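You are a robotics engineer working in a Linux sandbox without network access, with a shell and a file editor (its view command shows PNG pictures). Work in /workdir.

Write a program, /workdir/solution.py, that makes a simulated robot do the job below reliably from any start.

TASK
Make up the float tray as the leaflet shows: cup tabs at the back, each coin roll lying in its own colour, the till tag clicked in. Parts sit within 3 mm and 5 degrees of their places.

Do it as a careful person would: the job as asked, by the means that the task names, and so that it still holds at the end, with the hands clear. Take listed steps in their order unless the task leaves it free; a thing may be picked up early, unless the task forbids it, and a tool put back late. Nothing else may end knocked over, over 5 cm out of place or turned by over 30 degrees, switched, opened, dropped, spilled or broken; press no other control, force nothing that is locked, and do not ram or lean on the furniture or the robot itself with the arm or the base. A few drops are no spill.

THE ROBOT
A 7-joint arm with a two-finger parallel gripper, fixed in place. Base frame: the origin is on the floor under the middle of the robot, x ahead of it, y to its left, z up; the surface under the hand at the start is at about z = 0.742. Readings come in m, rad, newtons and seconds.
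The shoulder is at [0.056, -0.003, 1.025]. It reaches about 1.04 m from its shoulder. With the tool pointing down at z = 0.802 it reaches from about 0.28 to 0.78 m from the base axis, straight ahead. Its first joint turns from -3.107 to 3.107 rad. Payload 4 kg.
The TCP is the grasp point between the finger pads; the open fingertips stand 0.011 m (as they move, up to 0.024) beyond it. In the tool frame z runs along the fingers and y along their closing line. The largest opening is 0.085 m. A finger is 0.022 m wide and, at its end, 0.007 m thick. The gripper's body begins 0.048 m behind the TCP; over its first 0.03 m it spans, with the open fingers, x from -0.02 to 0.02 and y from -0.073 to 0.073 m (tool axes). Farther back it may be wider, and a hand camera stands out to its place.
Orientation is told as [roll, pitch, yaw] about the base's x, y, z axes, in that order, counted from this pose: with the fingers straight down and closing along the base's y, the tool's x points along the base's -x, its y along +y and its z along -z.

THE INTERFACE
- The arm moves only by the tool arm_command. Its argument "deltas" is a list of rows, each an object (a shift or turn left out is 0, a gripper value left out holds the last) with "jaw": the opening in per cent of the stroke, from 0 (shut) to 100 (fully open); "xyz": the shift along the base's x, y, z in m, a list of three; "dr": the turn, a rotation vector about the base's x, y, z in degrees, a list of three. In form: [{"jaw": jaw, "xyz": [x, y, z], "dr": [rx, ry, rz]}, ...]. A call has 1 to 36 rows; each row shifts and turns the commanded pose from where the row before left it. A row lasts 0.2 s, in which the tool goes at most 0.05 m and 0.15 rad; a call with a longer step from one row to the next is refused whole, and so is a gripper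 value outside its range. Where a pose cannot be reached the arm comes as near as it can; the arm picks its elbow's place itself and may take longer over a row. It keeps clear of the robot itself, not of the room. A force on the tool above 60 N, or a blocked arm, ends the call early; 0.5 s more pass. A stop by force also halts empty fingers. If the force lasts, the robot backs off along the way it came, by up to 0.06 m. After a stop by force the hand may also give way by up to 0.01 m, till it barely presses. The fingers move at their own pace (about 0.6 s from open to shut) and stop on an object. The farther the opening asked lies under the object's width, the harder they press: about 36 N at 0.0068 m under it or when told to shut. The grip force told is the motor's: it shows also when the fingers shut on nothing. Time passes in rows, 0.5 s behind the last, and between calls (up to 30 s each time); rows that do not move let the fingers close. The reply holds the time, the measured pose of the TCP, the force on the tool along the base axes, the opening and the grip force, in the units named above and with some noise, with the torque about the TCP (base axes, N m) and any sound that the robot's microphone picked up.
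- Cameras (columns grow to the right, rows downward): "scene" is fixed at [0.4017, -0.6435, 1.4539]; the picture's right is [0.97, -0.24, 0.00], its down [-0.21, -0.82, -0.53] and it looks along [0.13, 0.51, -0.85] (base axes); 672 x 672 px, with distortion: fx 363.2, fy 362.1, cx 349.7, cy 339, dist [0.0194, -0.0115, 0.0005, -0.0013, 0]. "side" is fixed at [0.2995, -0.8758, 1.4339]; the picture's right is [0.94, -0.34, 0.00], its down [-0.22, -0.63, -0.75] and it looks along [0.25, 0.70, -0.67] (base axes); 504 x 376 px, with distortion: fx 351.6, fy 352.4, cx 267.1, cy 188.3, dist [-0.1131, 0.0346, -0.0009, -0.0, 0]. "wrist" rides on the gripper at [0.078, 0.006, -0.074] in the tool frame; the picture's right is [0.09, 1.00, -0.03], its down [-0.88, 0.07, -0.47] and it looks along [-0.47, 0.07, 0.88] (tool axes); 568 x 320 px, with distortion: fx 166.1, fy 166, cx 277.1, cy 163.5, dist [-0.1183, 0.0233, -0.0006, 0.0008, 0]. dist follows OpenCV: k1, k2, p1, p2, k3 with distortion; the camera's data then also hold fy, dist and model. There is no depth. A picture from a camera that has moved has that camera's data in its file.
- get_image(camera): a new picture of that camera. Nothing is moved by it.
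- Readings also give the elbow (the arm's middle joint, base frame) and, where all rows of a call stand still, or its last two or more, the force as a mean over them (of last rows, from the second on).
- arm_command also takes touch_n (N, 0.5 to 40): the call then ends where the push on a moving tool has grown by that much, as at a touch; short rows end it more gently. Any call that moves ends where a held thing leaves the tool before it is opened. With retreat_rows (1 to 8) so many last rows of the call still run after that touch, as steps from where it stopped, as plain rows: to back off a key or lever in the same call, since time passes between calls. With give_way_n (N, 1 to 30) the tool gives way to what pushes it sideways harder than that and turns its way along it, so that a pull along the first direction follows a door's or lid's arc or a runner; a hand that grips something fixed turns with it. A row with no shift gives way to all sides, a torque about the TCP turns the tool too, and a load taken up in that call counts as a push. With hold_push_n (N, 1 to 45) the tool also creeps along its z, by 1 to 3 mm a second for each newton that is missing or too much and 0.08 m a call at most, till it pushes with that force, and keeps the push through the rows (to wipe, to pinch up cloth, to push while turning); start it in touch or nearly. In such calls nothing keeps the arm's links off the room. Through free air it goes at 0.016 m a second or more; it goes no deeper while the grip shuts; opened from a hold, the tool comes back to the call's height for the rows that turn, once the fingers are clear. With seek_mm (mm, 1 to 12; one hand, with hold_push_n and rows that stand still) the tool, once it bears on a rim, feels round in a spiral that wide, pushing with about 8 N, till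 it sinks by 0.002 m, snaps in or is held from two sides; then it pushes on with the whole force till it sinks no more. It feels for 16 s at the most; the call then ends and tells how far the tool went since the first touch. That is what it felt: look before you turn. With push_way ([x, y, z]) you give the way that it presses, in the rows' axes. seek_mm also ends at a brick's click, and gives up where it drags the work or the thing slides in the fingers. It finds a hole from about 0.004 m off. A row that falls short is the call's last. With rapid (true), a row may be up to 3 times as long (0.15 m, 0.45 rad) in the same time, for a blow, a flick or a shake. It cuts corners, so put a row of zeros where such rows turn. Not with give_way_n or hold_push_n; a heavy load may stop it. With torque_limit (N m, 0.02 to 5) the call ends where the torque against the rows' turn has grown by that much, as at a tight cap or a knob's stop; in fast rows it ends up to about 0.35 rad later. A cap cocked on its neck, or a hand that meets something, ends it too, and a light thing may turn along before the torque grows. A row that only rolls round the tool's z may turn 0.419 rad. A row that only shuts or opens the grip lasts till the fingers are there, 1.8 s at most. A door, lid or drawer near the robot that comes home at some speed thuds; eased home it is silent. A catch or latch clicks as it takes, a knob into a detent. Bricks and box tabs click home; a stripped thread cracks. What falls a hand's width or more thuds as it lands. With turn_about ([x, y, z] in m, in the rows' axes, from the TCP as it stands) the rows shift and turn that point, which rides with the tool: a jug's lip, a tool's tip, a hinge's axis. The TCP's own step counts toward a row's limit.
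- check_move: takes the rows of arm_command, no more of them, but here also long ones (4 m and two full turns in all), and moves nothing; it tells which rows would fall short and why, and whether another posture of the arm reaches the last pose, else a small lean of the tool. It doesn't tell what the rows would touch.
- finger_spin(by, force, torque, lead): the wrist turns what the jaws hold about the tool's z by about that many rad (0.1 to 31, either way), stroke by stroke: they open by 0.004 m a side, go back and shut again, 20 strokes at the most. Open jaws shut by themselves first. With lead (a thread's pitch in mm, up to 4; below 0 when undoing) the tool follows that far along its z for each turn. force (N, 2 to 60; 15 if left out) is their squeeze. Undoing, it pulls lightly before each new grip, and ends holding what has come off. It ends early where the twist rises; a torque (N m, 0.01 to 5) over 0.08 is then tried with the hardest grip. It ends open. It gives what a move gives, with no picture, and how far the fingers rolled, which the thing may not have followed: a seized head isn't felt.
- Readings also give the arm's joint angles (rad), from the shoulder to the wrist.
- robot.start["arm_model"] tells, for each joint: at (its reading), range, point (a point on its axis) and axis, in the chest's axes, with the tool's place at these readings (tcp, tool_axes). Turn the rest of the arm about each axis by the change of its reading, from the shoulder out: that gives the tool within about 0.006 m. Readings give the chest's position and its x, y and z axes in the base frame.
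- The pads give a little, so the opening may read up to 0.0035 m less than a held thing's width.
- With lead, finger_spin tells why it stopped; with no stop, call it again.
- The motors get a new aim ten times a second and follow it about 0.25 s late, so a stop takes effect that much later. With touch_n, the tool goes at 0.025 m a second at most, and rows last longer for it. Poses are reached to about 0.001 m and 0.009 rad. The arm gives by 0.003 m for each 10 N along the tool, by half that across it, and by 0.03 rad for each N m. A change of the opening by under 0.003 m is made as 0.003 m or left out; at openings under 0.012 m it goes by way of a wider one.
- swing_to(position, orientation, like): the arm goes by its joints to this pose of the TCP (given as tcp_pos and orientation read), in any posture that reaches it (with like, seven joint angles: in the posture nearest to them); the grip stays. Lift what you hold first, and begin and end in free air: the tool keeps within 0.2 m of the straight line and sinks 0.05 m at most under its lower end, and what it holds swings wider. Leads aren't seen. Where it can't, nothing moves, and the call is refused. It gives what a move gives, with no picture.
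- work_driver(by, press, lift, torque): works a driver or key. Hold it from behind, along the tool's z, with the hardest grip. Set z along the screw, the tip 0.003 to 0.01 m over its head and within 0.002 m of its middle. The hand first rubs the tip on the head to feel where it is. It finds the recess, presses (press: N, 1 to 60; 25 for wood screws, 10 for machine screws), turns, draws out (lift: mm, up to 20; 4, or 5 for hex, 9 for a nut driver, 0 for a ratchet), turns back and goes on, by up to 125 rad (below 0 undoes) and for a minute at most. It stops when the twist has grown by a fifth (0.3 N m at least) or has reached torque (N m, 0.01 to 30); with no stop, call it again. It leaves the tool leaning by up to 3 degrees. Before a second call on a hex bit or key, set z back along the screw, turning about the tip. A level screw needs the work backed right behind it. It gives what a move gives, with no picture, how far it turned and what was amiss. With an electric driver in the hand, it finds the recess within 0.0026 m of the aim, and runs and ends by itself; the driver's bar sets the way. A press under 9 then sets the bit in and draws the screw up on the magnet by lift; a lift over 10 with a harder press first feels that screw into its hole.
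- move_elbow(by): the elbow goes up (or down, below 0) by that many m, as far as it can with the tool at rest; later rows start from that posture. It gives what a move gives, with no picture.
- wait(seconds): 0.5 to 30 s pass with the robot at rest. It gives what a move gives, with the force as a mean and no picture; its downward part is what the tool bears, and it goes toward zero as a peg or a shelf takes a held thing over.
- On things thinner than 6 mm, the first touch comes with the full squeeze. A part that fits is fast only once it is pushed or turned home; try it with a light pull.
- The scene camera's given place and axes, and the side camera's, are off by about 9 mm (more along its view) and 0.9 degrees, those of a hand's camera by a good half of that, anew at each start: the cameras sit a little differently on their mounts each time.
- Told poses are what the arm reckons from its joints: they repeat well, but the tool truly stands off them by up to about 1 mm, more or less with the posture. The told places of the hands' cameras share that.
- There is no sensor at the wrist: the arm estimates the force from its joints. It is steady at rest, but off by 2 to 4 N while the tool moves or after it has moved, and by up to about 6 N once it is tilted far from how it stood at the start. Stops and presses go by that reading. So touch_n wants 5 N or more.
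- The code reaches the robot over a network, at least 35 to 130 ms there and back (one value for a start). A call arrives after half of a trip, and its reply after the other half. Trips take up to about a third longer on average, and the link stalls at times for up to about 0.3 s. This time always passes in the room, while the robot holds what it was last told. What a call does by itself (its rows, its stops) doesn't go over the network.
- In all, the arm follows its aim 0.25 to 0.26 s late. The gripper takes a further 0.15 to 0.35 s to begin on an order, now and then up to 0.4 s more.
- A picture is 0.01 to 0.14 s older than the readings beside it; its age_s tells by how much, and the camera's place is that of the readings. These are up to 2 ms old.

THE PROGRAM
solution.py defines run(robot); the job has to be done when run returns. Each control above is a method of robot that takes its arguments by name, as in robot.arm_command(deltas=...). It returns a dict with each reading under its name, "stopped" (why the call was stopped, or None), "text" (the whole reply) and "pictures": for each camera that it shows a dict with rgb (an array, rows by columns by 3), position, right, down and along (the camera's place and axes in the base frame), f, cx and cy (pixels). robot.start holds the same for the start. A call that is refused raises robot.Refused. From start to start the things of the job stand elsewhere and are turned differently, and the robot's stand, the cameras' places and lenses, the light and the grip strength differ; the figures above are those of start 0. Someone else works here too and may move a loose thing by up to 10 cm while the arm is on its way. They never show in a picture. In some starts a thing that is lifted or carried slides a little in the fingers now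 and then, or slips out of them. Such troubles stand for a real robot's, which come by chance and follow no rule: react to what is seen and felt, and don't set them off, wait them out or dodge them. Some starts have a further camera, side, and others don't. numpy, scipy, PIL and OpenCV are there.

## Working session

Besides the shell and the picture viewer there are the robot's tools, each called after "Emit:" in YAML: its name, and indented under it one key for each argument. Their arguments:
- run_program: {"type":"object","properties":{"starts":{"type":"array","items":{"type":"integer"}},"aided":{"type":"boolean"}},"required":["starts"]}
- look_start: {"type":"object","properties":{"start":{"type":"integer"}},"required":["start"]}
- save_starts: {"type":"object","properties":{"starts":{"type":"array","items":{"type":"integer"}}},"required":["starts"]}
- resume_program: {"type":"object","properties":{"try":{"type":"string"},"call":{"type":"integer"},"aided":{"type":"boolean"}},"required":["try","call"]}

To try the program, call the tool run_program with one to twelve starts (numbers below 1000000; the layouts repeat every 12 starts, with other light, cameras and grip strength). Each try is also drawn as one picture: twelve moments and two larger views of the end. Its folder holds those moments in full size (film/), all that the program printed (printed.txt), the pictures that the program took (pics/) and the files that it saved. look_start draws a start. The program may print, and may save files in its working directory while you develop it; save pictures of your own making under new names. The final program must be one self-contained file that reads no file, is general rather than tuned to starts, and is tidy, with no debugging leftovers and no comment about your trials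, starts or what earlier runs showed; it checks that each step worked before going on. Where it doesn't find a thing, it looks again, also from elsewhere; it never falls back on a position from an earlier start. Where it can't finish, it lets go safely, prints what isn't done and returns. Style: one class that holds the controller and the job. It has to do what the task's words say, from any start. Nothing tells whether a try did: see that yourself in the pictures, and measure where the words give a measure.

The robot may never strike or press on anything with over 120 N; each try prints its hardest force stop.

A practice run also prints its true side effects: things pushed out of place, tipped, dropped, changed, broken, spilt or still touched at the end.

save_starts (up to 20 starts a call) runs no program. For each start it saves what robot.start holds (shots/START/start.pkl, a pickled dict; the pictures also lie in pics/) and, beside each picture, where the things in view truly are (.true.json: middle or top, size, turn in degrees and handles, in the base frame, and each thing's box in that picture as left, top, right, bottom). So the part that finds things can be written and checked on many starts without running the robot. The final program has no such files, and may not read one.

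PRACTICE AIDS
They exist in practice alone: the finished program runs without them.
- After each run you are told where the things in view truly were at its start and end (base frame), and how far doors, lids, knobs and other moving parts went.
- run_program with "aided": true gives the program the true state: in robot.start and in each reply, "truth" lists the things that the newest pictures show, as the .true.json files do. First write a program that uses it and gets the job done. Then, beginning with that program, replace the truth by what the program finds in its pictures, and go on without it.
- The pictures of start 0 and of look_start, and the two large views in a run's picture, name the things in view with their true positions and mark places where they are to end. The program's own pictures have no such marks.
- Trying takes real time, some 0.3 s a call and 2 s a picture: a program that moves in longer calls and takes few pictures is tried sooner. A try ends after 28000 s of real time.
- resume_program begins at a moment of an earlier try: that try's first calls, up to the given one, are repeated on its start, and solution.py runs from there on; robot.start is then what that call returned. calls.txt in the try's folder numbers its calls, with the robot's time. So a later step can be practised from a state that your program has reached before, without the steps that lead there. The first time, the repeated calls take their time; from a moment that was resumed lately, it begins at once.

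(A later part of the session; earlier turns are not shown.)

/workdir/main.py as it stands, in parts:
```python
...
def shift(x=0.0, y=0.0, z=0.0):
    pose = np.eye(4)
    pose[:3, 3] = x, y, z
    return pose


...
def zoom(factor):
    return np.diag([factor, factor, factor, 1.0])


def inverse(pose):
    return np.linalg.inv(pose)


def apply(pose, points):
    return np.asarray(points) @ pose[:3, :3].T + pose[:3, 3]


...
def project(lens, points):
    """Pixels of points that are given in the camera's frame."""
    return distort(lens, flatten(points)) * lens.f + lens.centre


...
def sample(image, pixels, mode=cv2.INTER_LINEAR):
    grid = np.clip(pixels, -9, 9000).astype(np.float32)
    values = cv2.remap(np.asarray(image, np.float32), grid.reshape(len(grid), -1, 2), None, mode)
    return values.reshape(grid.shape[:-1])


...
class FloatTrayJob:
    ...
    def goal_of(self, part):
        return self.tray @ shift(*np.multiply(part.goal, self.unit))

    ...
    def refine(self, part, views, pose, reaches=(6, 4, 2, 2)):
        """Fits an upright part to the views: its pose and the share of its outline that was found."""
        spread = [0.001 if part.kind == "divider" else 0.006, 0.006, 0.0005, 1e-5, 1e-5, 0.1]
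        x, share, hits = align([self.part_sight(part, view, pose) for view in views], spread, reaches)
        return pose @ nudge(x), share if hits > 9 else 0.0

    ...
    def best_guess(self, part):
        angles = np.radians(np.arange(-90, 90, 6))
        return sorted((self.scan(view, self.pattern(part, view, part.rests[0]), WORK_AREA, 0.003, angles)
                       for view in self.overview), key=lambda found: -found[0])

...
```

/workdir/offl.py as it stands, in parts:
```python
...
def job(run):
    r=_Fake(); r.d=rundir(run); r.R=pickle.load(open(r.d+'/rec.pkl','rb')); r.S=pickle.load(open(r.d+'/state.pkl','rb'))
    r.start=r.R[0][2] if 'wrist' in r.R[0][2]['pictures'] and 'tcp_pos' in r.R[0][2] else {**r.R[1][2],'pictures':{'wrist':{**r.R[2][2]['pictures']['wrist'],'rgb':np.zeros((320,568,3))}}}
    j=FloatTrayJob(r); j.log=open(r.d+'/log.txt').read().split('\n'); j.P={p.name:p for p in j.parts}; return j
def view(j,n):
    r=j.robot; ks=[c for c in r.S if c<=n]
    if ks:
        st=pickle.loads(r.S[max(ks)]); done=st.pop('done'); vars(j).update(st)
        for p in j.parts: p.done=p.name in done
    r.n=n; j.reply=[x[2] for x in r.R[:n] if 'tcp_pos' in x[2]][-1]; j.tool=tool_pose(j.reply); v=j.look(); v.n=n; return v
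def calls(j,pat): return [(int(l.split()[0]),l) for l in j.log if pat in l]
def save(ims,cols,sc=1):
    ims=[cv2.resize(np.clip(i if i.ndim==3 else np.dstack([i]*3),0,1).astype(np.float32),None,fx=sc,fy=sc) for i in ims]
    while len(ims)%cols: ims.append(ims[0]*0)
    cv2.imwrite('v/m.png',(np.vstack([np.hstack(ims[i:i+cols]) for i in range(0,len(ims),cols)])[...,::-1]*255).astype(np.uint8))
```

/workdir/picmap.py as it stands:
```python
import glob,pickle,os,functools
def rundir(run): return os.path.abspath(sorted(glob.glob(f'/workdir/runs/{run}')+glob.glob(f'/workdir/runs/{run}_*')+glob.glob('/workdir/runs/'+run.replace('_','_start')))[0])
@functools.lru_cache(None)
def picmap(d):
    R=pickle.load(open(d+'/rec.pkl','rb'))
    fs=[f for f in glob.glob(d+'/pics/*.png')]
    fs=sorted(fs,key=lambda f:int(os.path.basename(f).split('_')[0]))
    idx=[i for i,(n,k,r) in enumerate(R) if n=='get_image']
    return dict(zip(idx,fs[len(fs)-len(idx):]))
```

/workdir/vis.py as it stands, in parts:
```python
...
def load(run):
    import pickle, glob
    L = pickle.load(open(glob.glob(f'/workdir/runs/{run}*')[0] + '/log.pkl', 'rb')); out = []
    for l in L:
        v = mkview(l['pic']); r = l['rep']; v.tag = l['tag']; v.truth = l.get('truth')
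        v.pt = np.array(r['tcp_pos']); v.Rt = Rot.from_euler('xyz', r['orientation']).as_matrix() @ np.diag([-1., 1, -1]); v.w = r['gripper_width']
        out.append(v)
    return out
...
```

View /workdir/v/m.png

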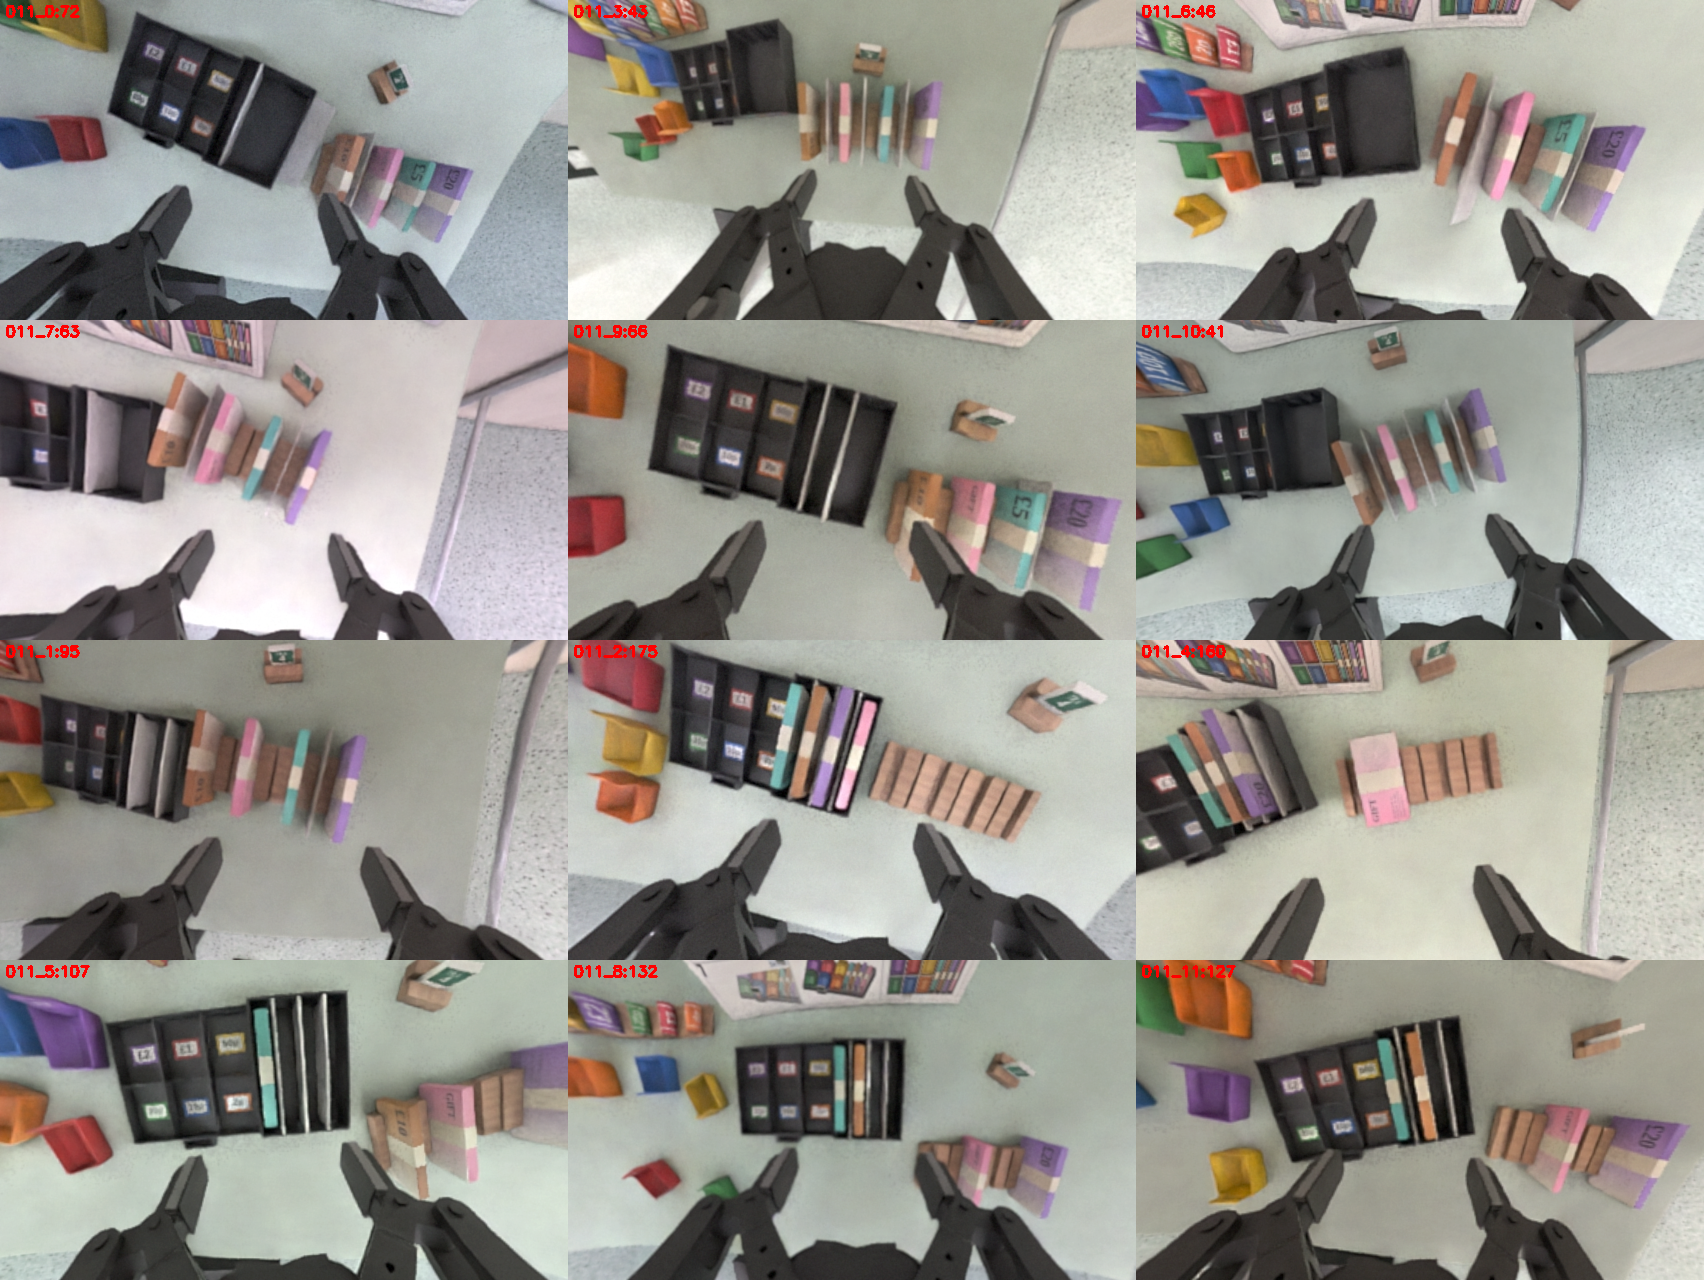

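```bash
cd /workdir && CROP=134,20,434,260 RAW=1 python3 mo.py 6 1 011_0:149 011_1:214 011_2:278 011_3:130 011_7:170 011_8:181 011_9:194 011_10:148 011_11:241 011_0:253,373 011_2:433 011_9:246,292 011_11:357 011_0:429 011_2:478 011_3:322 011_4:375 011_5:310 011_6:228 011_7:364 011_8:362 011_11:434; grep -n "stopped\|DROP" runs/011_start0/log.txt | awk '$2>250 && $2<330' | cut -c1-200 | head
```

```text
240: 261  435.2 DROP purple roll at <648.4 -29.1 820.1|-0.1 -0.1 -21.1> views [v253 v255 v257 v259 v261]
265: 284  466.8   * arm_c [7] p=[0.5769, -0.1131, 0.8359] F=[0.5, -1.3, -0.3] w=0.0237 g=35.5 !! stopped in row 3: the force on the tool changed by as much as was asked; the commanded pose now lies on
269: 288  470.8   * arm_c [7] p=[0.5771, -0.1125, 0.8364] F=[1.0, -0.5, 0.4] w=0.0237 g=35.9 !! stopped in row 3: the force on the tool changed by as much as was asked; the commanded pose now lies on 
273: 292  474.6   * arm_c [7] p=[0.5786, -0.1122, 0.8357] F=[0.4, -1.7, 0.5] w=0.0237 g=35.9 !! stopped in row 4: the force on the tool changed by as much as was asked; the commanded pose now lies on 
277: 297  480.1   * arm_c [7] p=[0.5757, -0.1116, 0.835] F=[0.4, 0.4, 0.7] w=0.0237 g=36.2 !! stopped in row 3: the force on the tool changed by as much as was asked; the commanded pose now lies on th
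281: 301  484.2   * arm_c [7] p=[0.5769, -0.1112, 0.8349] F=[0.5, -0.8, 0.0] w=0.0237 g=36.0 !! stopped in row 4: the force on the tool changed by as much as was asked; the commanded pose now lies on 
285: 306  489.8   * arm_c [7] p=[0.5761, -0.1146, 0.8328] F=[0.4, -0.4, -0.1] w=0.0237 g=35.6 !! stopped in row 4: the force on the tool changed by as much as was asked; the commanded pose now lies on
```

View /workdir/v/m.png

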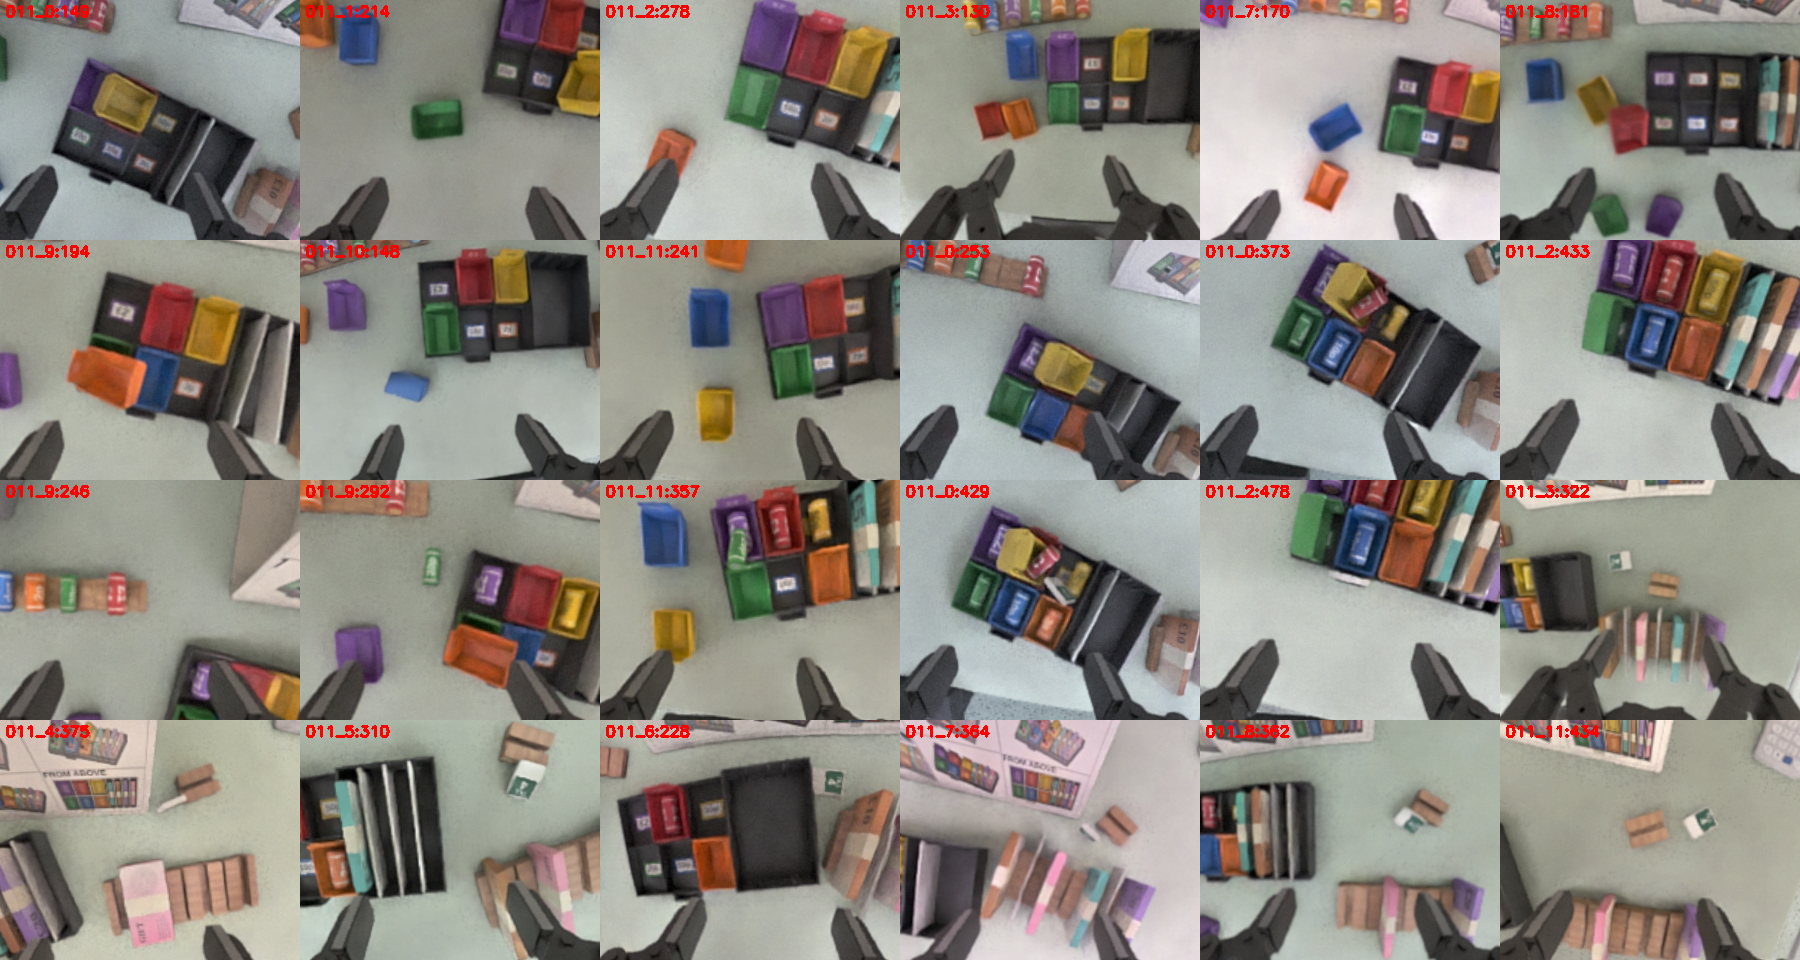

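```bash
cd /workdir
python3 - <<'E'
from offl import *
ims=[]
for run,n in [('011_0',72),('011_0',78),('011_6',46),('011_7',364),('011_4',160),('011_3',322)]:
    j=job(run); v=view(j,n)
    b=cv2.GaussianBlur(v.rgb,(0,0),0.8)
    m=(b[...,0]+b[...,2])/2/b[...,1]-1
    g=b.mean(2,keepdims=True)
    ims+= [np.clip(v.rgb*0.75,0,1)[10:250,84:484],np.clip(0.55+(b/g-1)*3,0,1)[10:250,84:484]*np.clip(g*1.6,0,1)[10:250,84:484]]
save(ims,4,1.1)
E
```

```text
(no output)
```

View /workdir/v/m.png

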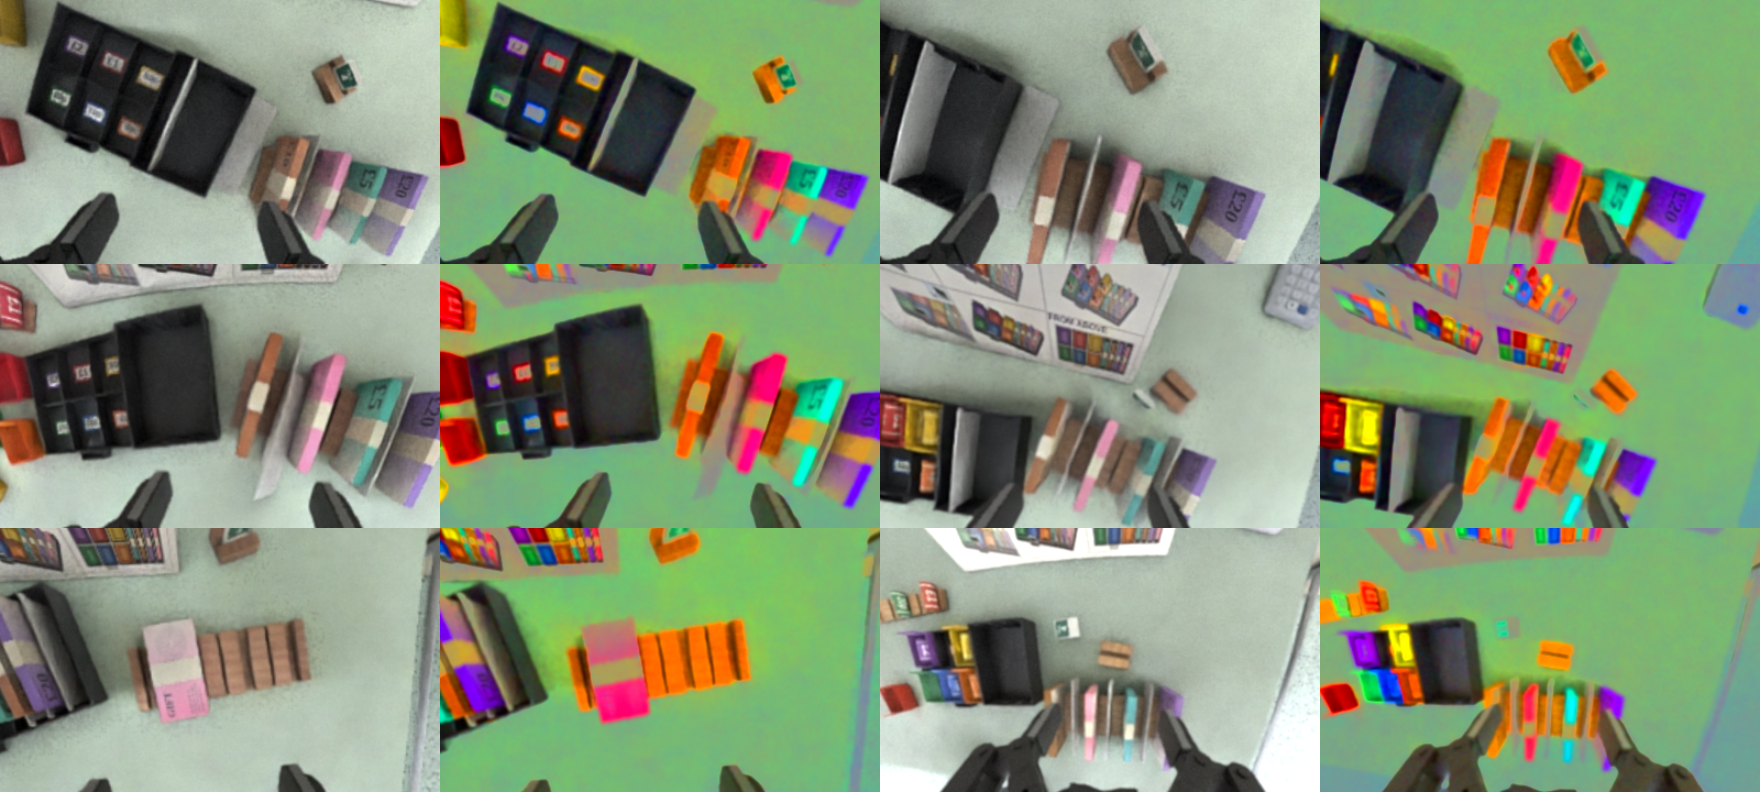

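```bash
cd /workdir && cat > chroma.py <<'E'
from offl import *
import re,collections
S=collections.defaultdict(list)
def P(s):
    a=[float(x) for x in re.split('[ |]',s)]
    p=shift(*np.array(a[:3])/1000); p[:3,:3]=Rotation.from_euler('xyz',a[3:],degrees=True).as_matrix(); return p
if __name__=='__main__':
  for s in range(12):
    j=job(f'011_{s}'); D=pickle.load(open(j.robot.d+'/drops.pkl','rb'))
    ov=[view(j,n) for n in D[0]['overview']]; j.overview=ov
    ed=[view(j,int(n)) for n in re.findall(r'v(\d+)',calls(j,'EDGE')[0][1])]
    def take(name,v,pose,pts):
        px=project(v.lens,apply(inverse(v.camera)@pose@zoom(j.unit),np.array(pts,float)))
        if sample(v.clear,px).min()<1: return
        c=np.array([sample(v.rgb[...,k].copy(),px).mean() for k in range(3)]); m=c.mean()
        S[name].append([(c[0]-c[1])/m,(c[2]-c[1])/m,c.max()])
    for p in j.parts[3:7]:
        sc,pose=j.best_guess(p)[0]; pose,sh=j.refine(p,ov[:2],pose@shift(z=8*j.unit)); H=p.size[2]
        for v in ov[:2]:
            c=(inverse(pose)@v.camera)[:3,3]; k=np.sign(c[1])
            take('band top',v,pose,[[x,0,H] for x in (-6,0,6)]); take(p.colour+' top',v,pose,[[x,0,H] for x in (30,40,50)])
            if abs(c[1])>0.09:
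                take(p.colour+' strong',v,pose,[[k*x,k*7,H-10] for x in (20,56)]); take(p.colour+' pale',v,pose,[[-k*x,k*7,H-10] for x in (25,35,45,55)]); take('band face',v,pose,[[x,k*7,H-10] for x in (-6,0,6)])
    take('tray',ov[0],j.tray,[[x,-90,5] for x in (-30,0,30)])
    take('floor',ov[1],shift(0.45,-0.9,j.table),[[x,y,0] for x in range(0,60,6) for y in range(0,60,6)])
    take('floor f',ed[0],shift(0.13,-0.62,j.table),[[x,y,0] for x in range(0,40,4) for y in range(0,60,6)])
    take('table f',ed[0],shift(0.33,-0.55,j.table),[[x,y,0] for x in range(0,10,4) for y in range(0,60,6)])
    for d in D[1:2]:
        if 'divider 1' in d['done']:
            v=view(j,d['overview'][3]); take('divider',v,j.goal_of(j.parts[0]),[[x,1.5,43] for x in range(-60,60,10)]) if 'teal bundle' not in d['done'] else 0
            v=view(j,d['overview'][1]); take('divider face',v,j.goal_of(j.parts[0]),[[x,-1.5,36] for x in range(-60,60,10)]) if 'divider 2' not in d['done'] else 0
  for k,v in S.items():
    v=np.array(v); print('%-14s'%k,len(v),'min',np.round(np.percentile(v,5,axis=0),3),'med',np.round(np.median(v,0),3),'max',np.round(np.percentile(v,95,axis=0),3))
E
python3 chroma.py; RAW=1 python3 mo.py 4 0.8 $(for s in 0 1 3 4 7 8 9 11; do echo 011_$s:$(grep EDGE runs/011_start$s/log.txt | sed 's/.*\[v\([0-9]*\).*/\1/'); done)
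```

```text
band top       83 min [-0.022 -0.151  0.973] med [ 0.026 -0.116  1.202] max [ 0.077 -0.073  1.545]
teal top       23 min [-0.585 -0.141  0.757] med [-0.502 -0.09   0.942] max [-0.429 -0.008  1.257]
teal strong    13 min [-0.423 -0.128  0.45 ] med [-0.354 -0.089  0.607] max [-0.308 -0.042  0.755]
band face      56 min [ 0.009 -0.178  0.651] med [ 0.046 -0.138  0.865] max [ 0.107 -0.092  1.095]
brown top      22 min [ 0.346 -0.36   0.699] med [ 0.452 -0.279  0.88 ] max [ 0.536 -0.179  1.109]
brown strong   15 min [ 0.248 -0.323  0.517] med [ 0.355 -0.254  0.653] max [ 0.422 -0.177  0.815]
violet top     19 min [0.107 0.236 0.823] med [0.172 0.411 0.958] max [0.23 0.48 1.36]
violet strong  12 min [0.036 0.1   0.557] med [0.157 0.31  0.654] max [0.191 0.332 0.808]
violet pale    9 min [0.036 0.033 0.663] med [0.066 0.044 0.781] max [0.114 0.143 0.99 ]
pink top       24 min [0.322 0.076 0.954] med [0.42  0.123 1.245] max [0.536 0.188 1.532]
pink strong    13 min [0.363 0.044 0.713] med [0.398 0.088 0.818] max [0.507 0.142 1.068]
floor          11 min [-0.1   -0.06   0.791] med [-0.086 -0.045  0.98 ] max [-0.065 -0.012  1.367]
floor f        12 min [-0.105 -0.078  0.955] med [-0.085 -0.056  1.197] max [-0.073 -0.004  1.353]
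table f        12 min [-0.09  -0.085  1.048] med [-0.078 -0.077  1.068] max [-0.06  -0.062  1.109]
divider face   4 min [-0.02  -0.055  0.541] med [-0.005 -0.021  0.792] max [ 0.017 -0.004  0.878]
teal pale      10 min [-0.09  -0.101  0.634] med [-0.073 -0.068  0.789] max [-0.051 -0.057  0.984]
brown pale     12 min [ 0.07  -0.149  0.626] med [ 0.111 -0.129  0.818] max [ 0.165 -0.093  1.061]
pink pale      11 min [ 0.117 -0.046  0.772] med [ 0.154 -0.021  0.882] max [0.215 0.012 1.084]
tray           11 min [-0.025 -0.01   0.261] med [0.001 0.021 0.321] max [0.032 0.054 0.38 ]
divider        1 min [ 0.002 -0.025  0.537] med [ 0.002 -0.025  0.537] max [ 0.002 -0.025  0.537]
```

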